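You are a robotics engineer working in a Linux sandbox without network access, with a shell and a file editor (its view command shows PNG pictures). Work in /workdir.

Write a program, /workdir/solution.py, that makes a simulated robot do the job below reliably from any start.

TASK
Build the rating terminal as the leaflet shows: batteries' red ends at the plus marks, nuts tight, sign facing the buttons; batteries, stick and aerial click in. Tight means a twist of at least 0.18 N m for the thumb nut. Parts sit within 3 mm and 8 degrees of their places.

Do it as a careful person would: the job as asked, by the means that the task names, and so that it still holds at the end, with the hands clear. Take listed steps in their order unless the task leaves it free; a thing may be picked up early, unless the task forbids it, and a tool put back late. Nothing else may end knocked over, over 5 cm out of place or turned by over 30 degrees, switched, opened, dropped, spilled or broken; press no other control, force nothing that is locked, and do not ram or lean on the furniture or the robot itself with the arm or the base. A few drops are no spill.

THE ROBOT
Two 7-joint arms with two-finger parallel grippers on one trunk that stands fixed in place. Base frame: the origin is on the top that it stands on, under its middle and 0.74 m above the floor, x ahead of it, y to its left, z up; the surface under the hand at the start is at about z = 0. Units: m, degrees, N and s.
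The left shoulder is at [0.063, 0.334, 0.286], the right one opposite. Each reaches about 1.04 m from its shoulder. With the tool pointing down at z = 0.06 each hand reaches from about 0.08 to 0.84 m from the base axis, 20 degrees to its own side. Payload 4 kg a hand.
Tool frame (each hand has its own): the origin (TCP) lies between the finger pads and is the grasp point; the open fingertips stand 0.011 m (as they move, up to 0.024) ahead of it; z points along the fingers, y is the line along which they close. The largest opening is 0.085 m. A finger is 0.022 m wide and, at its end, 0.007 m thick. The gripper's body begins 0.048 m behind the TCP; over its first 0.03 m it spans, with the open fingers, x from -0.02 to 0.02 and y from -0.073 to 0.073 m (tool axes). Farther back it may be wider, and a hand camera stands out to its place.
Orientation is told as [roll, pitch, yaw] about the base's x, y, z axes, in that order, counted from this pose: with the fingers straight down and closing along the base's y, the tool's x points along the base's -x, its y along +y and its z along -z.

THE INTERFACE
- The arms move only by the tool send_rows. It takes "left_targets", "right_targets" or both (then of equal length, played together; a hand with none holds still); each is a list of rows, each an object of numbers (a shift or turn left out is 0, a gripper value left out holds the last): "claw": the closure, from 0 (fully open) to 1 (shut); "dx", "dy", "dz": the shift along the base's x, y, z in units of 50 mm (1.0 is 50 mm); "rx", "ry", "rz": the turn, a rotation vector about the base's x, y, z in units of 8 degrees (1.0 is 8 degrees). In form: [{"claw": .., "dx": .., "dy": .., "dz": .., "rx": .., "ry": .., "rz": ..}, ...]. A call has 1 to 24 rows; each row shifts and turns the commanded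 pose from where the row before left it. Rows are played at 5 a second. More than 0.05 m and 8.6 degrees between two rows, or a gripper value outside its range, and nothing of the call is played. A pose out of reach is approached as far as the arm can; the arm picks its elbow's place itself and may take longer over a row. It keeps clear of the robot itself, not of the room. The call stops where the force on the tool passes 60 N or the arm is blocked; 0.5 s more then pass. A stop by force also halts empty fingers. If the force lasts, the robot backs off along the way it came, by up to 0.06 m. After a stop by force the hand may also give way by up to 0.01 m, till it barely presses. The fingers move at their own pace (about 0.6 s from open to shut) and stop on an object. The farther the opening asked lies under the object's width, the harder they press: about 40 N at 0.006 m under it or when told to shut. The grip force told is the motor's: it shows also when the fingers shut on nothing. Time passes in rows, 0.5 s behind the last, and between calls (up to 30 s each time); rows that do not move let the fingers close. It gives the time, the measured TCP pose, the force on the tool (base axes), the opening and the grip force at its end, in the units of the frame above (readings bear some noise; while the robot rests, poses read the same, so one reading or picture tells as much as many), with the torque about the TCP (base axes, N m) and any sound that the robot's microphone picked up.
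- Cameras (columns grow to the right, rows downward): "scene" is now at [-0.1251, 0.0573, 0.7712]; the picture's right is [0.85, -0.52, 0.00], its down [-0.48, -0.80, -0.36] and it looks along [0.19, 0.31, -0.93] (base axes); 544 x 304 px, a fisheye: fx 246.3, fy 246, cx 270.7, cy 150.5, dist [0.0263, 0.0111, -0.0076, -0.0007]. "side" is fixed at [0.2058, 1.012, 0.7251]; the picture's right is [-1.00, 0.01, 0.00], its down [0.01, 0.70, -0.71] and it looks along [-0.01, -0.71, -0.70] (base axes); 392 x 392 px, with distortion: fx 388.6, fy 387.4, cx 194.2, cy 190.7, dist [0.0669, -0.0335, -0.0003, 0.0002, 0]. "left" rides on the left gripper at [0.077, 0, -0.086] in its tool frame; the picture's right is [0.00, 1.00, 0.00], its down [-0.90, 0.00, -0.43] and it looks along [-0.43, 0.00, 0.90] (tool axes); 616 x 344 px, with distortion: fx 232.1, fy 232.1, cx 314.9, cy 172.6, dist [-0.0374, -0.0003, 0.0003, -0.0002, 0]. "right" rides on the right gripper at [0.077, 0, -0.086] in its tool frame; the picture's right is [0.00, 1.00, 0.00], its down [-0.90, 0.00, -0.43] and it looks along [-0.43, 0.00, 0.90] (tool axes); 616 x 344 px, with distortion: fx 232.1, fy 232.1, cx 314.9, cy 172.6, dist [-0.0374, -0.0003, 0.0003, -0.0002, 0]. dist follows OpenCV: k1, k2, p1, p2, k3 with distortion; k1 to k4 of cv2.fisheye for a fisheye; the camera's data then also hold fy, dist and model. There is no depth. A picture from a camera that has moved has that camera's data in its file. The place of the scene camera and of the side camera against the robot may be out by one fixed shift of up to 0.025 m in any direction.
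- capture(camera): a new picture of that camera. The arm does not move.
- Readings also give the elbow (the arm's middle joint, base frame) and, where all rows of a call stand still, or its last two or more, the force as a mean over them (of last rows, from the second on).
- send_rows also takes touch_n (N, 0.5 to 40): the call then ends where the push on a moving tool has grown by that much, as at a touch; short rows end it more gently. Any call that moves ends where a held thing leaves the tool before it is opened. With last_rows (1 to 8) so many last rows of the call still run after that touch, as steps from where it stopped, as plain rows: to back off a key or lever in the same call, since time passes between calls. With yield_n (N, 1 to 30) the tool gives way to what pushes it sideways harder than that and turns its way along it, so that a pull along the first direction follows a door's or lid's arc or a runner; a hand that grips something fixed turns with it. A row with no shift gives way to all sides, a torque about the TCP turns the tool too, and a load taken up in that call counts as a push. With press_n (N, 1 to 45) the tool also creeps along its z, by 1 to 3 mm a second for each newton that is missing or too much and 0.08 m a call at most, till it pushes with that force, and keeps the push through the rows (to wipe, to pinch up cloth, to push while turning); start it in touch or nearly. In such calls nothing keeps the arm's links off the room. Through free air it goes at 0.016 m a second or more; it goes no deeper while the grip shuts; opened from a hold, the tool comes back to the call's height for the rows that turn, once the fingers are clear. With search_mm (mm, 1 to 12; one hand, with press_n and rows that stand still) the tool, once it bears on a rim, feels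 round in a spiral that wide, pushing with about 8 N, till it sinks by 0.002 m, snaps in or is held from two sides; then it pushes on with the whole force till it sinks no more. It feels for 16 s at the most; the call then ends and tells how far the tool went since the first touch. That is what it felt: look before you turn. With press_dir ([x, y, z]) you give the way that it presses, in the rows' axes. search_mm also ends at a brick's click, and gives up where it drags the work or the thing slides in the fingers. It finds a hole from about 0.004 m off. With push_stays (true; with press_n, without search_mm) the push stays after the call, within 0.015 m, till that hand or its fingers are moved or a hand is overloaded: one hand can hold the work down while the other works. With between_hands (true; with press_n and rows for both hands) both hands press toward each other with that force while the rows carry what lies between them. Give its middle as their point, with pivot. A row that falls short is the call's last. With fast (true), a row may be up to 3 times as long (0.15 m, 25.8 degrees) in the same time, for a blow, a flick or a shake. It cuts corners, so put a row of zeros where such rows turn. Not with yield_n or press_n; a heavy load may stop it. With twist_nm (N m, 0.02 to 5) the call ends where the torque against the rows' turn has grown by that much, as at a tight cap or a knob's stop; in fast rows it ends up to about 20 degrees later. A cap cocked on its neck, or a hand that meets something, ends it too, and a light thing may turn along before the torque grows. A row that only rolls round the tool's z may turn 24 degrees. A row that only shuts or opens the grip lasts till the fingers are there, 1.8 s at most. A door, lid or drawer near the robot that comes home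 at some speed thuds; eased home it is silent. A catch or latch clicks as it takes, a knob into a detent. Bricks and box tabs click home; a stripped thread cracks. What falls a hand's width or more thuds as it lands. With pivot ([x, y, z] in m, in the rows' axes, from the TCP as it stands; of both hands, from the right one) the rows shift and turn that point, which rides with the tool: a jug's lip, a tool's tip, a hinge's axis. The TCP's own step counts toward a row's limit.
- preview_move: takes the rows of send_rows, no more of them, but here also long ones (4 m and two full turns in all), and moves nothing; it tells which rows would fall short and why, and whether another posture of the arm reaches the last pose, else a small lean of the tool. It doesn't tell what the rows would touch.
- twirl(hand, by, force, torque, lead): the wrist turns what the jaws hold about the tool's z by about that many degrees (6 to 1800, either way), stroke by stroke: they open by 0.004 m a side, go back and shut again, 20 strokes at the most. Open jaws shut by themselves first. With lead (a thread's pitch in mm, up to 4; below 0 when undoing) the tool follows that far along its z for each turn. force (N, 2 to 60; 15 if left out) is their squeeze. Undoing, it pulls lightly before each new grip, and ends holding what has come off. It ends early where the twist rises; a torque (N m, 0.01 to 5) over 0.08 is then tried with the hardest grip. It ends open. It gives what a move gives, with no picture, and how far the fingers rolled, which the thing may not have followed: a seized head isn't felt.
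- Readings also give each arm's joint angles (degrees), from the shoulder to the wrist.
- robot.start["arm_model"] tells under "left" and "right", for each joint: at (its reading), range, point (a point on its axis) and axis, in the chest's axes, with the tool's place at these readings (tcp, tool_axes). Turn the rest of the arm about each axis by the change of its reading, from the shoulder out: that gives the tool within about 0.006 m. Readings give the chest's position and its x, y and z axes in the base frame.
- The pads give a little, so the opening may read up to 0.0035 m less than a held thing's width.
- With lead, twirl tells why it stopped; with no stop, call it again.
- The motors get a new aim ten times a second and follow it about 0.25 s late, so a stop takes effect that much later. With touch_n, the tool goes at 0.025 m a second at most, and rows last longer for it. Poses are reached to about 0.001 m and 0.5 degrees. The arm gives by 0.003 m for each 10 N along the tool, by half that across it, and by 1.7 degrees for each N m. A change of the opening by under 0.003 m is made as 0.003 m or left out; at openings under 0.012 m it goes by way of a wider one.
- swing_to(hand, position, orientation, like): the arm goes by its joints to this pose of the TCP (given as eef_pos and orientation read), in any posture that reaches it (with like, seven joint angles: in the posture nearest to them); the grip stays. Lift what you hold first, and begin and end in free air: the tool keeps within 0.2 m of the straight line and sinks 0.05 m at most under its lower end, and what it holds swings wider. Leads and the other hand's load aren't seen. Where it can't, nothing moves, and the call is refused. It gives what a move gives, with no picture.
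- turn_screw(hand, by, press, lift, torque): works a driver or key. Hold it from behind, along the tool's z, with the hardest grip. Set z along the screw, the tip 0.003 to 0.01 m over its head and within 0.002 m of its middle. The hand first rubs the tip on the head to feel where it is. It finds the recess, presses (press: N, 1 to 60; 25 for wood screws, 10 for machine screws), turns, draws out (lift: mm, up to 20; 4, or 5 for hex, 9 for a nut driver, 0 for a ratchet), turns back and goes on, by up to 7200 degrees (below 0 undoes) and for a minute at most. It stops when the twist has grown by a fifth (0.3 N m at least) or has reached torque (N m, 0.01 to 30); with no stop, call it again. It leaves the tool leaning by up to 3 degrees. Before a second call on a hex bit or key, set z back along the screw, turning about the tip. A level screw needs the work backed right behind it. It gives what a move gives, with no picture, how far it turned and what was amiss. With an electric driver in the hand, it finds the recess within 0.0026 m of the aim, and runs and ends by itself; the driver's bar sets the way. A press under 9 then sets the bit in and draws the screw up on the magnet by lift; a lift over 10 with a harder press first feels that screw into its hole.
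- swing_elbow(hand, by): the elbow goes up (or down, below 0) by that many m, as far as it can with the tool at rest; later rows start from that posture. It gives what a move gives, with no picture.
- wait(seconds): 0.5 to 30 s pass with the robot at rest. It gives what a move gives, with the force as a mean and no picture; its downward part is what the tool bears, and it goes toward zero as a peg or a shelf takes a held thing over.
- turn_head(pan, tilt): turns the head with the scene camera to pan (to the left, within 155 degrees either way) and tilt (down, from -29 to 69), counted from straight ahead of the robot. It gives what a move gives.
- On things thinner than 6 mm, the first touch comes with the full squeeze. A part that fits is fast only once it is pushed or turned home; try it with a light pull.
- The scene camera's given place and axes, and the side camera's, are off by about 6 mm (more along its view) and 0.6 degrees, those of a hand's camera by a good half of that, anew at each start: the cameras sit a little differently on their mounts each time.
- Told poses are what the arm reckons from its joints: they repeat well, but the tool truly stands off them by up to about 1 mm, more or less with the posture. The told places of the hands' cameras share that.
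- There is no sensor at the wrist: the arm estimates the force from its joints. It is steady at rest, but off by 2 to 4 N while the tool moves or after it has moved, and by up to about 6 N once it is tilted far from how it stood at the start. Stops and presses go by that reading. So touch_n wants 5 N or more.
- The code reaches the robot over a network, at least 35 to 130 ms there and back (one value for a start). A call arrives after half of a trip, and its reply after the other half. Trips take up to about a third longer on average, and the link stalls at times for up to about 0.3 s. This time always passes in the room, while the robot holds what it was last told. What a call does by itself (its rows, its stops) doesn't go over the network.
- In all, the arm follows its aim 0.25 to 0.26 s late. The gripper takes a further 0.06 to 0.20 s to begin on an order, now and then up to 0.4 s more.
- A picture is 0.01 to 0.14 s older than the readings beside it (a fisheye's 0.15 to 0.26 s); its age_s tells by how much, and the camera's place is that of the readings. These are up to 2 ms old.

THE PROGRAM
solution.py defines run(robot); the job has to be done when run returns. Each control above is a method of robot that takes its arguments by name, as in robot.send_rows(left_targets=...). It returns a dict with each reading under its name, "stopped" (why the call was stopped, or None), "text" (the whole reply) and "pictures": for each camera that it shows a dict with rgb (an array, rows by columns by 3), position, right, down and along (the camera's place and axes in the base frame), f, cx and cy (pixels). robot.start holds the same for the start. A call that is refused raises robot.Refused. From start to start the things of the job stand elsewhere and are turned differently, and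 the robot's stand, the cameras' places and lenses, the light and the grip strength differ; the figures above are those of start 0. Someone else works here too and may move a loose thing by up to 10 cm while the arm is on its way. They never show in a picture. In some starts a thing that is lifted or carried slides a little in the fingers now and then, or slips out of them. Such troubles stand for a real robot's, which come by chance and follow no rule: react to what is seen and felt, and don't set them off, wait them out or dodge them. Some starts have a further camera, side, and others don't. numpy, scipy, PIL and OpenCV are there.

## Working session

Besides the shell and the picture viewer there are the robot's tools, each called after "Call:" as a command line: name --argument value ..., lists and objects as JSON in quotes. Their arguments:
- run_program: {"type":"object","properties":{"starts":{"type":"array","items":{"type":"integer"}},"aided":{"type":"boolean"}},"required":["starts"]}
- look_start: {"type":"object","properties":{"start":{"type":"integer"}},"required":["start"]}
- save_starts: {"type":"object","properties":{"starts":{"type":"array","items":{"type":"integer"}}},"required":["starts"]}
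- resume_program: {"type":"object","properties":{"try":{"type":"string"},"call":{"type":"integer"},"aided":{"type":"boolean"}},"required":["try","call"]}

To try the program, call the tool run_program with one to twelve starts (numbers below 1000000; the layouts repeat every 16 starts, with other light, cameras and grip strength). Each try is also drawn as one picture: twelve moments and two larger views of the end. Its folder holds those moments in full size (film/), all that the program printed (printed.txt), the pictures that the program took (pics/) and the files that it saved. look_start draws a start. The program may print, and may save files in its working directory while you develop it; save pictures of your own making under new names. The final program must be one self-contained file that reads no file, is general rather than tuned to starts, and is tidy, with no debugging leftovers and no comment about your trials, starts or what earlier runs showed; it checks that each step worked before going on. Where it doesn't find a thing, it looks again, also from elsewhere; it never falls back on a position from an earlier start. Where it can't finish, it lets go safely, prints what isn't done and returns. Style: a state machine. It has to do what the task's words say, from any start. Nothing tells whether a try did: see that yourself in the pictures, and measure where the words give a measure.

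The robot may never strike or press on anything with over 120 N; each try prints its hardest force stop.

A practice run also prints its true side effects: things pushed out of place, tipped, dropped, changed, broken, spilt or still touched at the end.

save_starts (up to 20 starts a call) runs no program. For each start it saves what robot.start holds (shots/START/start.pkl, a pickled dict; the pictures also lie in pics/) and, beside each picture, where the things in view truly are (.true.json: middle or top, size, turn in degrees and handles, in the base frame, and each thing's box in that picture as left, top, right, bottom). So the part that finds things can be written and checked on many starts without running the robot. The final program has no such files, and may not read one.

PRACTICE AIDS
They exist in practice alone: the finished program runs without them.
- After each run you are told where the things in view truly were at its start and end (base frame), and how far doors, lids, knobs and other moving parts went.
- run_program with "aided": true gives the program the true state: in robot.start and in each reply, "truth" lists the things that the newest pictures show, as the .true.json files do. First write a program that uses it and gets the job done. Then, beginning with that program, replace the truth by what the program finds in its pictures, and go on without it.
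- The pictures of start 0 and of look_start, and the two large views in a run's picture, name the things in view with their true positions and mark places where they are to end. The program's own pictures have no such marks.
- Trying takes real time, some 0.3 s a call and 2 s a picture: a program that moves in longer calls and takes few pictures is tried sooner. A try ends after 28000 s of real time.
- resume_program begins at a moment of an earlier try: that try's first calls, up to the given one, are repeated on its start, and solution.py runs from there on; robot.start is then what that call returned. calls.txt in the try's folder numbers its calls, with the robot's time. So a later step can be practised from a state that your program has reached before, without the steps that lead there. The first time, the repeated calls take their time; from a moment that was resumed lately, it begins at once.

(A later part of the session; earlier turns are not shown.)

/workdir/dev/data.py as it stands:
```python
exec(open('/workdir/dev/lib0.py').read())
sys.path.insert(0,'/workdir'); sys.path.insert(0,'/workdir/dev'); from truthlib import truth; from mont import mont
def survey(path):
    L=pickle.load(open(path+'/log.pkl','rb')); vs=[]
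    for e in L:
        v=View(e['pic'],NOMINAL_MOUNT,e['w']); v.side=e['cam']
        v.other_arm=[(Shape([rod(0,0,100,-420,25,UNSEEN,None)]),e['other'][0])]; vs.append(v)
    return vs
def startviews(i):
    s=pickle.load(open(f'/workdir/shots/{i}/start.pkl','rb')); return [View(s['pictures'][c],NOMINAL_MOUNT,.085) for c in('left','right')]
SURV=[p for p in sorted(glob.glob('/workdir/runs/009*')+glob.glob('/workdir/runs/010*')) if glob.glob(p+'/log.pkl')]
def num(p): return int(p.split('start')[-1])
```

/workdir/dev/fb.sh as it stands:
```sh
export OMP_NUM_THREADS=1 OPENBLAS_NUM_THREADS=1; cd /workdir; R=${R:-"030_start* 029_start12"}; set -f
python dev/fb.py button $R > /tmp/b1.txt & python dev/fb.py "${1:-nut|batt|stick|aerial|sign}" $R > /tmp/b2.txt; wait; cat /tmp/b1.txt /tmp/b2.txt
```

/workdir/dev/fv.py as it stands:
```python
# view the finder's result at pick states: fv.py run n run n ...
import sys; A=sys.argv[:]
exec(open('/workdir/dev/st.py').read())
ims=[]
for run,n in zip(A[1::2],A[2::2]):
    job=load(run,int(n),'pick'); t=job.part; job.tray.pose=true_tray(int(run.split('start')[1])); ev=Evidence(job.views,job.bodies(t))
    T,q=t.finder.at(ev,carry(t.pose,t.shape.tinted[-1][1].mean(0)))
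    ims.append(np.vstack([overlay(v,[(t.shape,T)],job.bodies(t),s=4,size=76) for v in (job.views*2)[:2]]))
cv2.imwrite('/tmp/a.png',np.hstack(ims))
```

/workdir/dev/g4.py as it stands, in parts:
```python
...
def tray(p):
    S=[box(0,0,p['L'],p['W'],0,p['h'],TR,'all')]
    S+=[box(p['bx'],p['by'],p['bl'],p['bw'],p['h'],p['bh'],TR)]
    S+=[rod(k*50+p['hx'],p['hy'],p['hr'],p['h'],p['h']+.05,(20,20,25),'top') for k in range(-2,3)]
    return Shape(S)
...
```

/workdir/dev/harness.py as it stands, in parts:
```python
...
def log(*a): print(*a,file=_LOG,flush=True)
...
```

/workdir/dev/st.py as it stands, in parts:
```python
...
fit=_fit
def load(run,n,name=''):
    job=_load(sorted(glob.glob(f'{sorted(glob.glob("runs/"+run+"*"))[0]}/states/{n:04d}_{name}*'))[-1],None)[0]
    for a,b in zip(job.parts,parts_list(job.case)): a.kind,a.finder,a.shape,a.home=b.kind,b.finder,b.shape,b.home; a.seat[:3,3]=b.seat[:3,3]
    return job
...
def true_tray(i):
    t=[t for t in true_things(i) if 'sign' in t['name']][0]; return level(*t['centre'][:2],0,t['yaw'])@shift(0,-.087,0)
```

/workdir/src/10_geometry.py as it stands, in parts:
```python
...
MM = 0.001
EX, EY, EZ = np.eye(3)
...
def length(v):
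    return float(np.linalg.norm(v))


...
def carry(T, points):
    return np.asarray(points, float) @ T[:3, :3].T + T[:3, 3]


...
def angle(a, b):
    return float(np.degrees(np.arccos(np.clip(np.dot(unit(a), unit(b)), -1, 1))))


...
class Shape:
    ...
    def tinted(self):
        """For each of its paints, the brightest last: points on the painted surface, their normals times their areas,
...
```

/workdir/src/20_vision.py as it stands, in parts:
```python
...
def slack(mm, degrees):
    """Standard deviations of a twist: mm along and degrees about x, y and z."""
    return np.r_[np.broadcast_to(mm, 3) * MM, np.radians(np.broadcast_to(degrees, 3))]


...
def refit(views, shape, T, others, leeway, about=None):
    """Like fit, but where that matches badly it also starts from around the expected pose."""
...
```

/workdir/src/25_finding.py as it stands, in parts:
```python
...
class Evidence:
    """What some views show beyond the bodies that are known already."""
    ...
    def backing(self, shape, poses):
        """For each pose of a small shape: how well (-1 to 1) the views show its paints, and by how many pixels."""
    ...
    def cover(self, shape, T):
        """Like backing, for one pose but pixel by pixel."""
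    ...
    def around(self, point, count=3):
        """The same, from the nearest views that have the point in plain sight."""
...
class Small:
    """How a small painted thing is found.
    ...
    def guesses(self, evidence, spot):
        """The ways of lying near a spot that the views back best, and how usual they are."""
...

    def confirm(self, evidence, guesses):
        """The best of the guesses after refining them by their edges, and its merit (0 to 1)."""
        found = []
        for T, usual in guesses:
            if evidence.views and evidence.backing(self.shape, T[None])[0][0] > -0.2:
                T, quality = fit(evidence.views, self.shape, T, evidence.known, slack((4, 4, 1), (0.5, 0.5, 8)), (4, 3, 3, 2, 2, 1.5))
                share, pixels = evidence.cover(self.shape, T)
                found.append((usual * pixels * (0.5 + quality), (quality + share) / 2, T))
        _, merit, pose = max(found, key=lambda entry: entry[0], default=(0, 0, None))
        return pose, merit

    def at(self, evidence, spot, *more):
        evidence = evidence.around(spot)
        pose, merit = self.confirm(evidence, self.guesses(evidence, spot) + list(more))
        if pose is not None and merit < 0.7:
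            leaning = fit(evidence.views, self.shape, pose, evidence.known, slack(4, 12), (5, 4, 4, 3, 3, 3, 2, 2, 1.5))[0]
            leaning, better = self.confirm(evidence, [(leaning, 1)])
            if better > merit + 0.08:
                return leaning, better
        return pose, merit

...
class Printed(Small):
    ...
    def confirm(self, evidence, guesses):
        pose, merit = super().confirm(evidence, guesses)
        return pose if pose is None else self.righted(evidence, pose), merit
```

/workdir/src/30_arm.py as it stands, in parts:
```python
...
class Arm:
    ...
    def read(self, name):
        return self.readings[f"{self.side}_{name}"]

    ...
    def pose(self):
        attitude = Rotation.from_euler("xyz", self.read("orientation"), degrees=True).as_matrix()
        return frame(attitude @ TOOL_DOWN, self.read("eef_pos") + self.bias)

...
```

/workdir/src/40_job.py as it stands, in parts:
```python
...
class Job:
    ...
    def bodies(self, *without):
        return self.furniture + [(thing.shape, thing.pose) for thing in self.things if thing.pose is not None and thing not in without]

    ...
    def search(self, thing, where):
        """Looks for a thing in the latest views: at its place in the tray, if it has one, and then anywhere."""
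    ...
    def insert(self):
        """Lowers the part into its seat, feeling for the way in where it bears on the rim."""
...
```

```bash
cd /workdir; cat src/30_arm.py; cat dev/harness.py
```

```text
# --------------------------------------------------------------------------- the arms

UPPER_ARM, FOREARM, WRIST = 0.4208, 0.3143, 0.3095


class Setback(Exception):
    """A move or a step did not turn out as planned."""


class NoWay(Setback):
    """An arm cannot get to where it should go."""


class Stuck(Setback):
    """A part stands in its seat but does not go home."""


def pointing(position, yaw, pitch=0):
    """A tool pose that points down, turned by yaw and pitched about its closing axis."""
    return level(*position, yaw) @ frame(TOOL_DOWN) @ turn(EY, pitch)


def heading(T):
    """A tool's orientation as its yaw (degrees) and the rotation vector that tips it from upright."""
    attitude = Rotation.from_matrix(T[:3, :3] @ TOOL_DOWN)
    yaw = np.degrees(2 * np.arctan2(*attitude.as_quat()[2:]))
    return yaw, (Rotation.from_euler("z", -yaw, degrees=True) * attitude).as_rotvec()


def between(A, B, step=0.04, degrees=8.0):
    """Poses on the straight way from A (left out) to B."""
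    far, turned = apart(A, B)
    count = max(1, int(np.ceil(max(far / step, turned / degrees) - 1e-6)))
    spin = to_twist(inverse(A) @ B)[3:]
    return [moved(A @ from_twist(np.r_[0, 0, 0, spin * t]), (B[:3, 3] - A[:3, 3]) * t) for t in np.arange(1, count + 1) / count]


def row(A, B):
    step = (B[:3, 3] - A[:3, 3]) / 0.05
    spin = Rotation.from_matrix(B[:3, :3] @ A[:3, :3].T).as_rotvec(degrees=True) / 8
    return dict(zip(("dx", "dy", "dz", "rx", "ry", "rz"), np.r_[step, spin].tolist()))


def arch(start, goal, height, bulge, spin, timing):
    """A way that rises to height, crosses over with a bulge away from the robot and sinks to the goal.

    It turns by spin degrees; timing is the share of the crossing at which it does so, or None for all along.
    """
    (yaw, tipped), (_, tipped_at_goal) = heading(start), heading(goal)
    a, b = (np.r_[T[:2, 3], max(T[2, 3], height)] for T in (start, goal))
    keys = np.array([(0, 0), (1, 1)] if timing is None else [(0, 0), (timing, 0), (timing, 1), (1, 1)], float)
    sway = np.degrees(length(tipped_at_goal - tipped))
    poses = [start]
    for first, last in zip(keys, keys[1:]):
        crossed, turned = last - first
        count = int(np.ceil(max(crossed * (length(b - a) + 2 * bulge) / 0.036, np.hypot(turned * spin, crossed * sway) / 7.6)))
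        for t, u in np.linspace(first, last, count + 1):
            attitude = turn(EZ, yaw + u * spin) @ from_twist(np.r_[0, 0, 0, tipped + t * (tipped_at_goal - tipped)])
            poses.append(moved(attitude @ frame(TOOL_DOWN), a + t * (b - a) + np.sin(np.pi * t) * bulge * EX))
    way = [start]
    for pose in poses[1:] + [goal]:
        if np.abs(pose - way[-1]).max() > 1e-5:
            way += between(way[-1], pose, 0.045, 8.3)
    return way


class Linkage:
    """An arm's chain of joints. It foresees the postures that a way leads to: the arm follows with the least motion."""

    def __init__(self, model, chest):
        self.points = np.vstack([model["point"], model["tcp"]]) + chest
        self.axes, self.at, self.attitude = unit(model["axis"]), np.array(model["at"]), np.array(model["tool_axes"]).T
        self.ends = np.minimum(np.abs(model["range"]).max(1), (180, 180, 120, 180, 120, 180, 180))

    def chain(self, postures):
        """For rows of joint angles: the places of the joints and the TCP, the tool's attitude, and the Jacobian."""
        own = Rotation.from_rotvec(((postures - self.at).T[..., None] * self.axes[:, None]).reshape(-1, 3), degrees=True)
        turns = np.array(list(itertools.accumulate(own.as_matrix().reshape(7, -1, 3, 3), np.matmul)))
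        links = np.einsum("knij,kj->nki", turns, np.diff(self.points, axis=0))
        points = self.points[0] + np.pad(links.cumsum(1), ((0, 0), (1, 0), (0, 0)))
        hinges = np.einsum("knij,kj->nki", turns, self.axes)
        jacobian = np.concatenate([np.cross(hinges, points[:, -1:] - points[:, :-1]), hinges], 2).swapaxes(1, 2)
        return points, turns[-1] @ self.attitude, jacobian

    def toward(self, postures, pose):
        points, attitudes, J = self.chain(postures)
        miss = np.c_[pose[:3, 3] - points[:, -1], Rotation.from_matrix(pose[:3, :3] @ attitudes.swapaxes(1, 2)).as_rotvec()]
        motion = J.swapaxes(1, 2) @ np.linalg.solve(J @ J.swapaxes(1, 2) + 1e-5 * np.eye(6), miss[..., None])
        return postures + np.degrees(motion[..., 0])

    def swivels(self, posture, pose, count):
        """Postures that keep the tool at its pose, in order: count small steps to either side of the given one."""
        found = collections.deque([np.array(posture)])
        for side, add in ((-1, found.appendleft), (1, found.append)):
            posture = found[-1]
            free = side * np.linalg.svd(self.chain(posture[None])[2][0])[2][-1]
            for _ in range(count):
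                onward = np.linalg.svd(self.chain(posture[None])[2][0])[2][-1]
                free = onward * np.sign(onward @ free)
                posture = self.toward(posture[None] + 6 * free, pose)[0]
                add(posture)
        return np.array(found)

    def unease(self, postures, bodies):
        """For each posture: how near it is to the joints' ends or its elbow to a body (1 is too near), and how askew it is."""
        elbows = self.chain(postures)[0][:, 3]
        gaps = np.min([shape.gap(carry(inverse(T), elbows)) for shape, T in bodies], 0)
        spare = np.delete(self.ends - np.abs(postures), 3, 1).min(1)
        return np.maximum(np.maximum((0.13 - gaps) / 0.065, (30 - spare) / 28), 0), np.abs(postures[:, 2]) / 55


class Arm:
    """One arm with its gripper and hand camera. Poses are corrected by what that camera has shown."""

    def __init__(self, robot, readings, side):
        self.robot, self.readings, self.side = robot, readings, side
        self.sign = 1 if side == "left" else -1
        self.shoulder = np.array([0.06, 0.33 * self.sign, 0.2858])
        self.linkage = Linkage(readings["arm_model"][side], readings["chest position"])
        self.mount, self.offset, self.bias = NOMINAL_MOUNT, np.zeros(3), np.zeros(3)
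        self.aim = self.pose
        self.clicked = False

    def read(self, name):
        return self.readings[f"{self.side}_{name}"]

    @property
    def pose(self):
        attitude = Rotation.from_euler("xyz", self.read("orientation"), degrees=True).as_matrix()
        return frame(attitude @ TOOL_DOWN, self.read("eef_pos") + self.bias)

    @property
    def width(self):
        return float(np.clip(self.read("grip_width"), 0, FULL_OPENING + 0.0003))

    @property
    def force(self):
        return np.array(self.read("wrist_force"))

    @property
    def bodies(self):
        """Rough stand-ins for the hand and the elbow, as seen by the other arm."""
        hand = Shape([rod(0, 0, 100, -420, 25, UNSEEN, None)])
        return [(hand, self.pose), (Shape([rod(0, 0, 70, -70, 70, UNSEEN, None)]), frame(None, self.read("elbow")))]

    def postures(self, poses):
        """For each pose: how far the wrist is from the shoulder, how it is bent and how the hand is rolled."""
        poses = np.asarray(poses)
        fingers = poses[:, :3, 2]
        wrist = poses[:, :3, 3] - WRIST * fingers - self.shoulder
        span = lengths(wrist)
        sag = np.arccos(np.clip((span ** 2 + FOREARM ** 2 - UPPER_ARM ** 2) / (2 * span * FOREARM), -1, 1))
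        slope = (np.arcsin(wrist[:, 2] / span) - sag)[:, None]
        forearm = np.cos(slope) * unit(wrist * (1, 1, 0)) + np.sin(slope) * EZ
        hinge = np.cross(forearm, fingers)
        bend = np.arctan2(lengths(hinge), (forearm * fingers).sum(1))
        roll = np.arctan2((hinge * poses[:, :3, 0]).sum(1), -(hinge * poses[:, :3, 1]).sum(1))
        return span, np.degrees(bend), np.degrees(roll)

    def strain(self, poses):
        """For each pose: 0 if it is reached with ease, more near the arm's limits, infinite beyond them."""
        span, bend, roll = self.postures(poses)
        nearness = np.stack([(0.275 - span) / 0.03, (span - 0.69) / 0.032, (bend - 100) / 12, (20 - bend) / 17,
                             (np.abs(roll) - 135) / 38])
        return np.where(nearness.max(0) > 1, np.inf, (np.maximum(nearness, 0) ** 2).sum(0))

    def take(self, reply):
        self.readings.update({name: value for name, value in reply.items() if name != "pictures"})
        self.clicked |= any(line.startswith("heard") and ("snap" in line or "click" in line) for line in reply["text"].splitlines())
        return reply["stopped"]

    def rows(self, poses):
        return [row(A, B) for A, B in zip([self.aim] + poses, poses)]

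    def play(self, poses, **options):
        """Runs through the poses; gives the reason if the robot stopped short of the last."""
        for first in range(0, len(poses), 24):
            part = poses[first:first + 24]
            stopped = self.take(self.robot.send_rows(**{f"{self.side}_targets": self.rows(part)}, **options))
            self.aim = self.pose if stopped or "press_n" in options else part[-1]
            if stopped:
                return stopped
        return None

    def follow(self, way):
        """Goes a way through free air, and makes up for a shortfall at its end."""
        for _ in range(3):
            stopped = self.play(way)
            far, turned = apart(self.pose, way[-1])
            if not stopped and far < 2.5 * MM and turned < 1.5:
                return
            self.aim = self.pose
            if stopped or far > 0.04 or length(self.force) > 12:
                break
            way = between(self.aim, way[-1])
        raise Setback(stopped) if stopped else NoWay(f"the {self.side} arm fell short")

    def line(self, goal, step=0.03):
        self.follow(between(self.aim, goal, step))

    def feel(self, goal, step, newtons):
        """Goes slowly toward the goal; tells whether the hand met something."""
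        return bool(self.play(between(self.aim, goal, step), touch_n=newtons))

    def press(self, newtons, rows=5, **options):
        self.play([self.aim] * rows, press_n=newtons, press_dir=[0, 0, -1], **options)

    def press_to_click(self):
        """Presses ever harder until something clicks, and eases off."""
        for newtons in (25, 36, 45):
            if not self.clicked:
                self.press(newtons)
        for _ in range(4):
            if not self.clicked and self.force[2] < 51:
                self.play([moved(self.aim, -MM * EZ)])
        self.aim = self.pose
        self.ease()

    def ease(self):
        """Takes the push off what the hand bears on."""
        for _ in range(6):
            if self.force[2] < 6:
                break
            self.play([moved(self.aim, (self.force[2] - 2) / 3 * MM * EZ)])
            self.aim = self.pose

    def grip(self, width):
        claw = float(np.clip(1 - width / FULL_OPENING, 0, 1))
        self.take(self.robot.send_rows(**{f"{self.side}_targets": [{"claw": claw}]}))

    def twirl(self, degrees, pitch, torque):
        """Screws what is between the fingers; gives how far they rolled, and the reason if they stopped short."""
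        reply = self.robot.twirl(hand=self.side, by=float(degrees), force=25, torque=torque, lead=float(np.copysign(pitch, degrees)))
        stopped = self.take(reply)
        self.aim = self.pose
        return reply["fingers rolled"], stopped

    def wrench(self, degrees):
        """Turns what is between the fingers a little; gives the twist that it bore, by what letting go takes off."""
        opening, twists = self.width, []
        if self.read("joint angles")[-1] > 130:
            self.line(self.aim @ turn(EZ, -40))
        self.grip(0)
        self.play([self.aim @ turn(EZ, degrees)])
        for width in (0, opening):
            twists.append(self.read("torque")[2])
            self.grip(width)
        return np.mean(twists) - self.read("torque")[2]

    def swing(self, goal, posture):
        orientation = Rotation.from_matrix(goal[:3, :3] @ TOOL_DOWN).as_euler("xyz", degrees=True)
        self.take(self.robot.swing_to(hand=self.side, position=(goal[:3, 3] - self.bias).tolist(),
                                      orientation=orientation.tolist(), like=np.array(posture, float).tolist()))
        self.aim = self.pose

    def untangle(self, goal):
        """Rises and goes to the goal by the joints, which brings them back from their ends."""
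        self.play(between(self.aim, moved(self.aim, max(0, 0.28 - self.aim[2, 3]) * EZ), 0.03))
        self.swing(goal, (0, 10, 0, 100, 0, 70, 0))

    def look(self):
        view = View(self.robot.capture(camera=self.side)["pictures"][self.side], self.mount, self.width, self.offset)
        self.bias = self.bias + view.tool[:3, 3] - self.pose[:3, 3]
        self.aim = moved(self.aim, 0.6 * (view.tool[:3, 3] - self.aim[:3, 3]))
        return view

    def can_follow(self, way):
        """Asks the robot whether it can go this way without meeting itself."""
        stride = int(np.ceil(len(way) / 24))
        rows = self.rows(way[::-1][::stride][::-1])
        return "every row is in reach" in self.robot.preview_move(**{f"{self.side}_targets": rows})["text"]

    def ways(self, start, goal, balls, bodies):
        """Ways from start to goal that the arm reaches and that keep clear of the bodies, lowest first."""
        room = min(0.015, clearance([start, goal], balls, bodies, 0.02) - 0.002)
        spin = wrap(heading(goal)[0] - heading(start)[0])
        for height, bulge, timing in itertools.product((0, 0.11, 0.15, 0.2, 0.27, 0.36), (0, 0.07, 0.15), (None, 0.5, 0, 1)):
            if 0 < height < min(start[2, 3], goal[2, 3]):
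                continue
            for degrees in (spin, spin - np.copysign(360, spin)):
                way = arch(start, goal, height, bulge, degrees, timing)
                out_of_reach = np.isinf(self.strain(way))
                strays = out_of_reach[np.argmin(out_of_reach):].any()
                if strays or np.abs(np.diff(self.postures(way)[2])).max(initial=0) > 60:
                    continue
                if clearance(way, balls, bodies, room) >= room:
                    yield way[1:] or way

    def set_elbow(self, way, bodies, now=24):
        """Swivels the elbow to where it will fare best along the way; tells whether it will do there."""
        pose, furniture = self.aim, [bodies[index] for index in unseen(bodies)]
        starts = self.linkage.swivels(self.read("joint angles"), pose, now)
        courses = np.array(list(itertools.accumulate(way, self.linkage.toward, initial=starts)))
        near, askew = (values.reshape(courses.shape[:2]) for values in self.linkage.unease(courses.reshape(-1, 7), furniture))
        on_the_swivel = np.r_[np.maximum.accumulate(near[0, now::-1])[:0:-1], np.maximum.accumulate(near[0, now:])]
        effort = np.abs(np.arange(len(starts)) - now)
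        costs = 3 * near.max(0) ** 2 + (3 * near ** 2 + askew ** 2).mean(0) + askew[-1] ** 2 + 0.3 * (effort > 0) + 0.02 * effort
        costs[np.maximum(on_the_swivel, near.max(0)) > max(1, near[0, now] + 0.02)] = np.inf
        best = costs.argmin()
        if np.isinf(costs[best]):
            return False
        for index in np.linspace(now, best, 1 + (effort[best] + 3) // 4)[1:]:
            self.swing(pose, starts[round(index)])
        return True

    def travel(self, goal, bodies, load=np.zeros((0, 4)), onward=()):
        """Goes to the goal through free air, provided that it could go on from there through `onward`."""
        balls = np.concatenate([hand_balls(round(self.width, 3)), load])
        for way in itertools.islice(self.ways(self.aim, goal, balls, bodies), 0, 13, 4):
            if self.set_elbow(way + list(onward), bodies) and self.can_follow(way + list(onward)):
                self.follow(way)
                return
        raise NoWay(f"the {self.side} arm has no way there")

# ======================= dev harness (not part of the final program)
import pickle, sys, types, io, os, glob, time
_G=globals(); _m=types.ModuleType('sol'); _m.__dict__.update(_G); sys.modules['sol']=_m
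for _v in list(_G.values()):
    if isinstance(_v,type) and _v.__module__==__name__: _v.__module__='sol'
np.set_printoptions(precision=2,suppress=True,linewidth=200)
_LOG=open('log.txt','w')
_ELB=open('elbow.txt','w')
def log(*a): print(*a,file=_LOG,flush=True)
def _consts():
    c={}
    for k,v in _G.items():
        if isinstance(v,(Shape,Flat,Small,Kind)): c[k]=v
    return c
class _Spy:
    def __init__(s,r): s._r=r; s.start=r.start; s.Refused=r.Refused; s.n=0; s.t=r.start['time']; s.last=None; s.j={}; s.bad=0; s.truth=r.start.get('truth')
    def __getattr__(s,name):
        def f(**k):
            s.n+=1
            try: r=getattr(s._r,name)(**k)
            except s.Refused as e: log('   REFUSED',name,e); raise
            s.t=r.get('time',s.t)
            s.j={a:r.get(a+'_joint angles',s.j.get(a)) for a in('left','right')}
            if name not in('capture','preview_move'): print(s.n,name,*[(a[0],r[a+'_elbow'],s.j[a]) for a in ('left','right')],file=_ELB,flush=True)
            if r.get('truth'): s.truth=r['truth']
            if name=='capture': s.last=s.n; return r
            extra=[l for l in r['text'].split('\n') if l and not l.startswith(('left joints','right joints','left_','right_','chest','head','time','truth','every row'))]
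            extra=[l.split(';')[0].replace('the force on the tool changed by as much as was asked','TOUCH') if 'as was asked' in l else l for l in extra]
            opt={a:b for a,b in k.items() if not a.endswith('targets') and a!='press_dir'}
            h=k.get('hand') or ('left' if 'left_targets' in k else 'right')
            rows=k.get(h+'_targets',[]); claw=rows and 'claw' in rows[-1]
            if name=='preview_move':
                s.bad+=bool(extra)
                if extra and s.bad%10==1: log(f'   #{s.n} preview({s.bad})',str(extra)[str(extra).find('('):][:90],s.j.get(h))
            elif name=='swing_to' and not extra: log(f'   #{s.n} swing {h[0]}',np.round(k['like']),np.round(np.array(s.j[h])-k['like']),np.round((np.array(r[h+'_eef_pos'])-k['position'])*1e3,1))
            elif name=='twirl': log(f'   #{s.n} twirl',round(k['by']),'z',r[h+'_eef_pos'][2],*extra,s.j[h])
            elif _STATE=='tighten' and not extra: print(round(r[h+'_torque'][2],2),end=' ',file=_LOG)
            elif extra or (opt and _STATE!='pick') or (claw and rows[-1]['claw']>.99) or VERBOSE:
                log(f'   #{s.n} {s.t} {h[0]} {name if name!="send_rows" else len(rows)}',opt,'z',round(r[h+'_eef_pos'][2]*1e3,1),'F',r[h+'_wrist_force'],*([np.array(r[h+'_eef_pos'][:2])*1e3,'M',r[h+'_torque']] if VERBOSE else []),'w',r[h+'_grip_width'],r[h+'_grasp_force'],*extra,*([r[h+'_joint angles']] if VERBOSE else []))
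            return r
        return f
def _save(job,state):
    if state.__name__ not in SAVE: return
    ids={id(v):k for k,v in _consts().items()}; ids[id(job.robot)]='ROBOT'
    class P(pickle.Pickler):
        def persistent_id(s,o): return ids.get(id(o))
    os.makedirs('states',exist_ok=True)
    tones={id(v):v.__dict__.pop('tones',None) for v in job.views}
    for v in job.views: v.rgb=v.rgb.astype(np.uint8)
    P(open(f'states/{job.robot.n:04d}_{state.__name__}.pkl','wb')).dump((job,state.__name__,job.robot.n))
    for v in job.views:
        v.rgb=v.rgb.astype(np.float32)
        if tones[id(v)] is not None: v.tones=tones[id(v)]
def _load(path,robot):
    c=dict(_consts(),ROBOT=robot)
    class U(pickle.Unpickler):
        def persistent_load(s,k): return c[k]
        def find_class(s,m,n): return _G[n] if n in _G and m=='sol' else super().find_class(m,n)
    job,name,n=U(open(path,'rb')).load()
    for v in job.views: v.rgb=v.rgb.astype(np.float32)
    return job,name,n
SAVE=('drag_case','survey','calibrate','find_parts','choose','pick','align','insert','tighten','release','finish','inspect','recover','push_home')
_fit=fit; _refit=refit; _SPY=None; _STATE=''
def refit(views,shape,T,others,leeway,about=None):
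    T2,q=_refit(views,shape,T,others,leeway,about)
    A=about if about is not None else frame(None,carry(T,shape.middle)); d=to_twist(inverse(A)@T2@inverse(T)@A)
    if _SPY: log(f'     fit#{_SPY.last} {"held" if about is not None else "seat" if leeway is SETTLED else "guide"} q={q:.2f} d',np.round(d[:3]*1e3,1),np.round(np.degrees(d[3:]),1))
    return T2,q
_travel=Arm.travel
def _tr(s,goal,bodies,load=np.zeros((0,4)),onward=()):
    try: _travel(s,goal,bodies,load,onward)
    except NoWay as e:
        if _SPY and 'no way' in str(e):
            ws=list(itertools.islice(s.ways(s.aim,goal,np.concatenate([hand_balls(round(s.width,3)),load]),bodies),13))
            if getattr(s,'_nw',None)!=_SPY.n: log('     noway',s.side,len(ws),'ways',s.aim[:3,3],round(heading(s.aim)[0]),'->',goal[:3,3],round(heading(goal)[0]),np.array(s.postures([s.aim,goal])).T.ravel(),np.round(s.read('joint angles')))
            s._nw=_SPY.n; os.makedirs('states',exist_ok=True); pickle.dump((s.side,s.aim,goal,[T for _,T in bodies],load,list(onward),dict(s.readings,pictures=0)),open(f'states/{_SPY.n:04d}_noway.pk','wb'))
        raise
Arm.travel=_tr
def _truth(job,t):
    if t is None or t.pose is None: return ''
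    c=carry(t.pose,t.shape.middle); s=f'{c*1e3} tip{angle(t.pose[:3,2],EZ):.0f}'
    tr=job.robot.truth
    if tr:
        x=min(tr,key=lambda x:length(c-x['centre'])); s+=f' | {x["name"]} {np.round((x["centre"]-c)*1e3,1)} t{x["tilt"]}'
    return s
def run(robot):
    global _SPY,_STATE
    _SPY=spy=_Spy(robot)
    if RESUME and robot.start['time']>0:
        job,name,spy.n=_load(RESUME,spy); state=getattr(job,name); job.left.readings.update({k:v for k,v in robot.start.items() if k!='pictures'})
        fresh=parts_list(job.case)
        for k,v in Job(spy).__dict__.items(): job.__dict__.setdefault(k,v)
        for t in job.things: t.__dict__.setdefault('last_seen',None)
        if job.arm is None: job.arm=job.right
        for a,b in zip(job.parts,fresh):
            a.kind,a.finder,a.shape,a.home=b.kind,b.finder,b.shape,b.home; a.seat[:3,3]=b.seat[:3,3]
    else:
        job=Job(spy); state=job.rise
    while state is not None:
        _STATE=state.__name__; _save(job,state); t0=time.process_time()
        if STOP(job,state): break
        if _STATE not in('choose','bring','align'): log(f'[{spy.n} t={spy.t}] {_STATE}',job.part.name if job.part and _STATE in('approach','seek') else '',_truth(job,job.part) if _STATE in('pick',) else '',f'short {job.short()*1e3:.1f}' if _STATE in('insert','release','tighten') and job.held is not None else '')
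        if _STATE=='pick': m=job.move; log('     move',m.arm.side,'seat' if np.allclose(m.goal,job.seat(job.part)) else f'STAGE {m.goal[:3,3]*1e3}',f'cost {m.cost:.1f} tilt {angle(m.pick.tool[:3,2],-EZ):.0f},{angle(m.place.tool[:3,2],-EZ):.0f} open {m.pick.opening*1e3:.0f},{m.place.opening*1e3:.0f}',np.array(m.arm.postures([m.place.tool])).ravel())
        c0=job.case.pose
        f0=job.failed; state=job.step(state)
        if job.failed is not f0 and job.failed: log('  !! SETBACK',job.failed)
        if _STATE=='drag_case': log('     drag',job.arm.side,(job.case.pose-c0)[:2,3]*1e3,round(wrap(yaw_of(job.case.pose)-yaw_of(c0)),1),'room',round(job.spare_room(c0),3),round(job.spare_room(job.case.pose),3))
        if _STATE=='find_parts':
            for t in job.things: log('    ',t.name,_truth(job,t))
        if _STATE=='calibrate':
            for a in job.arms: d=to_twist(inverse(NOMINAL_MOUNT)@a.mount); log('    ',a.side,d[:3]*1e3,np.degrees(d[3:]),a.offset*1e3)
        if time.process_time()-t0>4: log(f'     cpu {time.process_time()-t0:.0f}')
    print('fitted',sum(t.fitted for t in job.parts),'time',spy.t)
```

```bash
cd /workdir; dev/fb.sh; python dev/fv.py 030_start4 333 030_start5 441 030_start3 423 030_start6 448 030_start6 562 029_start12 494
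```

```text
bash: dev/fb.sh: Permission denied
```

View /tmp/a.png

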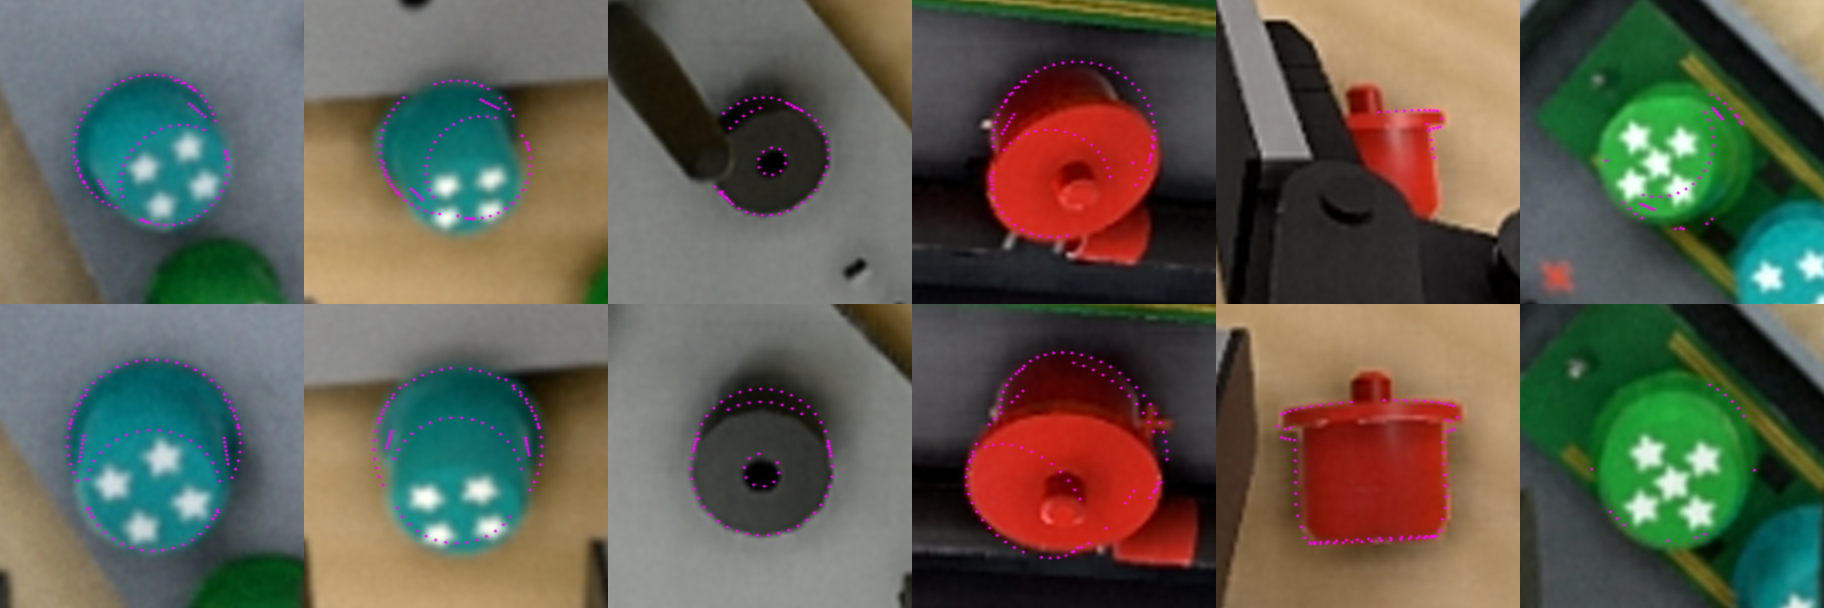

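```bash
cd /workdir; chmod +x dev/*.sh; cat > dev/fc.py <<'EOF'
# collect the candidates of Small.confirm on the saved pick states: fc.py out name-pattern run-glob...
import sys; A=sys.argv[:]
exec(open('/workdir/dev/st.py').read())
import re
out=[]
for g in A[3:]:
  for d in sorted(glob.glob('runs/'+g)):
    run=os.path.basename(d)
    for l in open(d+'/log.txt'):
        m=re.match(r'\[(\d+) t=.*\] pick +\[(.*?)\] tip(\d+) \| (.*?) \[(.*?)\] t(\d+)',l)
        if not m or not re.search(A[2],m[4]): continue
        c=(np.array(m[2].split(),float)+np.array(m[5].split(),float))*MM
        job=load(run,int(m[1]),'pick'); t=job.part
        if length(c-t.centre)>.03: continue
        job.tray.pose=true_tray(int(run.split('start')[1])); job.tray.pose[2,3]=0
        if run=='030_start6' and 'nut' in t.name: continue
        ev=Evidence(job.views,job.bodies(t)); rng=np.random.default_rng(int(m[1]))
        spot=carry(t.pose,t.shape.tinted[-1][1].mean(0))+rng.normal(size=3)*(.002,.002,0); ev=ev.around(spot); C=[]
        for T,usual in t.finder.guesses(ev,spot):
            b=ev.backing(t.shape,T[None]); 
            T,q=fit(ev.views,t.shape,T,ev.known,slack((4,4,1),(.5,.5,8)),(4,3,3,2,2,1.5)); sh,px=ev.cover(t.shape,T)
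            e=(carry(T,t.shape.middle)-c)*1e3; tip=angle(T[:3,2],EZ)
            bad=length(e[:2])>2.8 or abs(e[2])>2.2 or ('battery' not in t.name and abs(tip-int(m[6]))>8)
            C.append((usual,px,q,sh,bad,tip,*e))
        out.append((run,int(m[1]),t.name,int(m[6]),np.array(C,float)))
pickle.dump(out,open(A[1],'wb'))
EOF
export OMP_NUM_THREADS=1 OPENBLAS_NUM_THREADS=1; set -f
python dev/fc.py /tmp/c1.pk button 030_start* 029_start12 & python dev/fc.py /tmp/c2.pk "nut|batt|stick|aerial|sign" 030_start* 029_start12; wait; set +f
cat > dev/fd.py <<'EOF'
import pickle,numpy as np
np.set_printoptions(precision=2,suppress=True,linewidth=200)
D=pickle.load(open('/tmp/c1.pk','rb'))+pickle.load(open('/tmp/c2.pk','rb'))
print(len(D),'none good',[(r,n,t) for r,n,t,_,C in D if C[:,4].all()])
for a in (0,.25,.5,1,2):
  for p in (0,.5,1,2):
    print(a,p,[(r[-2:],n) for r,n,t,_,C in D if not C[:,4].all() and C[np.argmax(C[:,0]**p*C[:,1]*(a+C[:,2])),4]])
for r,n,t,tip,C in D:
    if C[np.argmax(C[:,0]*C[:,1]*(.5+C[:,2])),4]: print(r,n,t,tip); print(C[np.argsort(-C[:,0]*C[:,1]*(.5+C[:,2]))][:5])
EOF
python dev/fd.py
```

```text
104 none good [('030_start4', 296, 'yellow button'), ('030_start5', 441, 'teal button'), ('030_start6', 448, 'red button'), ('030_start6', 562, 'red button'), ('029_start12', 494, 'green button'), ('030_start2', 99, 'battery'), ('030_start3', 423, 'thumb nut'), ('030_start7', 651, 'thumb nut')]
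0 0 [('t3', 297), ('t4', 227), ('t4', 333), ('t5', 255), ('t5', 91), ('t6', 261)]
0 0.5 [('t3', 297), ('t4', 227), ('t4', 333), ('t5', 91), ('t6', 261)]
0 1 [('t4', 227), ('t4', 333), ('t5', 91), ('t6', 261)]
0 2 [('t5', 91), ('t6', 261)]
0.25 0 [('t3', 297), ('t4', 227), ('t4', 333), ('t5', 91)]
0.25 0.5 [('t4', 227), ('t4', 333), ('t5', 91)]
0.25 1 [('t4', 333), ('t5', 91)]
0.25 2 [('t5', 91)]
0.5 0 [('t3', 297), ('t4', 227), ('t4', 333), ('t5', 91)]
0.5 0.5 [('t4', 227), ('t4', 333), ('t5', 91)]
0.5 1 [('t4', 333), ('t5', 91)]
0.5 2 [('t5', 91)]
1 0 [('t3', 297), ('t4', 227), ('t4', 333), ('t5', 91)]
1 0.5 [('t4', 227), ('t4', 333), ('t5', 91)]
1 1 [('t5', 91)]
1 2 [('t2', 332), ('t5', 91)]
2 0 [('t3', 297), ('t4', 227), ('t4', 333)]
2 0.5 []
2 1 []
2 2 [('t2', 332)]
030_start4 296 yellow button 0
[[   1.   2267.69    0.56    0.69    1.      0.19    1.2    -3.     -0.04]
 [   0.95 2267.69    0.56    0.69    1.      0.19    1.2    -3.     -0.04]
 [   0.85 2125.37    0.62    0.68    1.     13.9     0.6    -1.45    1.05]
 [   0.9  2216.83    0.51    0.7     1.     26.9     1.89   -3.7     0.14]
 [   0.85 2053.82    0.53    0.64    1.     14.02    3.31   -2.89    1.03]]
030_start4 333 teal button 0
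[[   0.9  1889.24    0.62    0.7     1.     27.05    1.92    5.37    6.12]
 [   1.   1880.26    0.51    0.69    0.      0.28    0.26   -0.66    0.19]
 [   0.85 1885.31    0.63    0.69    1.     13.97    1.79    3.82    6.37]
 [   0.95 1764.44    0.47    0.6     1.      0.07    0.2     3.15    6.9 ]
 [   0.9  1770.33    0.47    0.64    1.     27.04    3.48    5.21    6.92]]
030_start5 441 teal button 26
[[   1.   1656.77    0.54    0.67    1.      0.03    1.41    0.88    4.53]
 [   0.85 1678.49    0.59    0.66    1.     13.94    0.59    0.8     0.43]
 [   1.   1603.3     0.42    0.67    1.      0.13   -1.01   -0.35    0.18]
 [   0.85 1656.99    0.54    0.66    1.     14.02   -0.19    1.62    1.11]
 [   0.95 1603.3     0.42    0.67    1.      0.13   -1.01   -0.35    0.18]]
030_start6 448 red button 180
[[   0.9  2607.82    0.58    0.8     1.     27.1     0.68    0.29   -0.79]
 [   0.9  2725.64    0.5     0.85    1.     27.01   -0.81    0.24   -0.76]
 [   0.9  2648.55    0.49    0.83    1.     27.09   -1.06   -2.16   -1.46]
 [   0.9  2683.42    0.42    0.87    1.     27.04   -2.23   -0.01   -0.87]
 [   0.9  2629.2     0.43    0.88    1.     27.12   -2.46    0.53   -1.71]]
030_start6 562 red button 101
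[[  1.   909.58   0.41   0.58   1.     0.05  -0.13   1.96  -1.02]
 [  0.85 959.46   0.5    0.61   1.    14.06   2.73   1.37  -0.54]
 [  0.9  879.     0.53   0.52   1.    27.04   0.64   2.69  -0.98]
 [  0.95 909.58   0.41   0.58   1.     0.05  -0.13   1.96  -1.02]
 [  0.9  870.78   0.47   0.54   1.    27.01   4.05  -0.37  -0.96]]
029_start12 494 green button 0
[[  0.9   61.25   0.65   0.03   1.    26.96   1.08  -1.35  -9.87]
 [  0.9   57.83   0.69   0.02   1.    27.01  -0.81  -0.48  -1.95]
 [  0.9   57.83   0.62   0.03   1.    27.04  -0.58  -1.5   -9.91]
 [  0.9   52.06   0.68   0.02   1.    26.92  -0.66  -1.08  -9.87]
 [  0.9   44.11   0.66   0.02   1.    26.93  -0.98  -2.32 -10.1 ]]
030_start2 99 battery 90
[[   1.   1705.01    0.53    0.75    1.     90.01    1.7    -2.37    0.13]
 [   1.   1434.22    0.51    0.64    1.     89.89    2.07   -2.91   -0.06]
 [   0.9  1323.84    0.46    0.53    1.    106.95    3.3    -3.04    7.11]
 [   0.9  1138.98    0.48    0.51    1.     73.01    6.62   -2.8     6.36]
 [   0.9  1231.96    0.35    0.54    1.     72.99    5.23   -1.7     6.96]]
030_start3 423 thumb nut 0
[[   0.88 1511.04    0.65    0.92    1.     19.94    1.74   -1.39    1.27]
 [   0.88 1547.67    0.58    0.92    1.     19.95    1.9    -3.12    1.7 ]
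 [   1.   1577.4     0.43    0.92    1.      0.07    3.37   -4.21    0.1 ]
 [   0.88 1505.88    0.55    0.92    1.     19.96    1.61   -1.75    1.6 ]
 [   0.88 1562.02    0.47    0.92    1.     19.97    1.99   -2.99    1.72]]
030_start5 91 battery 0
[[   1.   1301.54    0.6     0.75    1.     89.99   -1.81   -5.7   -12.03]
 [   1.   1363.1     0.52    0.63    0.     90.      2.03   -0.96   -0.19]
 [   0.9  1353.47    0.52    0.72    1.     73.08    0.5    -0.26   -5.13]
 [   1.   1197.62    0.53    0.69    1.     90.02   -1.47   -5.89  -12.02]
 [   0.9  1163.36    0.51    0.57    1.    107.      1.42   -3.89   -5.04]]
030_start7 651 thumb nut 0
[[   1.   1359.69    0.46    0.85    1.      0.04    1.89   -2.21   -0.02]
 [   0.88 1328.53    0.48    0.83    1.     20.04    2.99   -3.47    1.71]
 [   0.88 1306.48    0.48    0.81    1.     19.99    2.76   -3.26    2.15]
 [   0.88 1257.32    0.49    0.8     1.     19.96    0.18   -3.61    2.02]
 [   0.88 1293.53    0.45    0.83    1.     20.05    2.87   -2.73    1.78]]
```

```bash
cd /workdir; cat > /tmp/e.py <<'EOF'
import sys; sys.path.insert(0,'dev'); from ed import *
cut('25','    def confirm(self, evidence, guesses):\n        """The best','    def at(self','''    def confirm(self, evidence, guesses):
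        """The best of the guesses after refining them by their edges, and its merit (0 to 1)."""
        guesses = [guess for guess in guesses if evidence.views and evidence.backing(self.shape, guess[0][None])[0][0] > -0.2]
        leeway, found = slack((4, 4, 0.8), (0.5, 0.5, 8)), []
        fits = [(usual, *fit(evidence.views, self.shape, T, evidence.known, leeway, (4, 3, 3, 2, 2, 1.5))) for T, usual in guesses]
        for T, usual in sorted(guesses, key=lambda guess: -guess[1])[:1]:
            fits.append((usual, *refit(evidence.views, self.shape, T, evidence.known, leeway * 0.6)))
        for usual, T, quality in fits:
            share, pixels = evidence.cover(self.shape, T)
            found.append((usual * pixels * (2 + quality), (quality + share) / 2, T))
        _, merit, pose = max(found, key=lambda entry: entry[0], default=(0, 0, None))
        return pose, merit

''')
EOF
python /tmp/e.py; time dev/fb.sh
```

```text
030_start2 362 teal button [-0.6 -1.7 -0.3] 0 true 0 0.48
030_start4 296 yellow button [ 1.2 -3.  -0. ] 0 true 0 0.63
030_start5 441 teal button [1.1 0.9 4.7] 0 true 26 0.61
030_start6 448 red button [-0.8  0.2 -0.8] 27 true 180 0.67
030_start6 562 red button [-0.1  2.  -1. ] 0 true 101 0.5
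029_start12 494 green button [ 1.1 -1.3 -9.9] 27 true 0 0.33
button 50 mean [ 0.39 -0.15 -0.22  0.8 ] sd [0.74 1.   1.56 0.12] minq 0.33
030_start7 580 thumb nut [2.5 0.3 0.1] 0 true 0 0.53
battery 36 mean [ 0.94  0.07 -0.22  0.75] sd [0.89 0.79 0.21 0.07] minq 0.57
nut 10 mean [ 0.95  0.05 -0.1   0.89] sd [0.74 0.52 0.14 0.12] minq 0.53
stick 3 mean [ 0.63  0.76 -0.33  0.84] sd [0.68 0.29 0.23 0.01] minq 0.83
aerial 3 mean [ 0.56 -0.32 -0.64  0.9 ] sd [0.52 0.17 0.13 0.01] minq 0.89
sign 2 mean [ 0.86 -1.21  0.1   0.81] sd [0.79 0.45 0.19 0.04] minq 0.77
real	0m57.790s
user	1m41.139s
sys	0m1.306s
```

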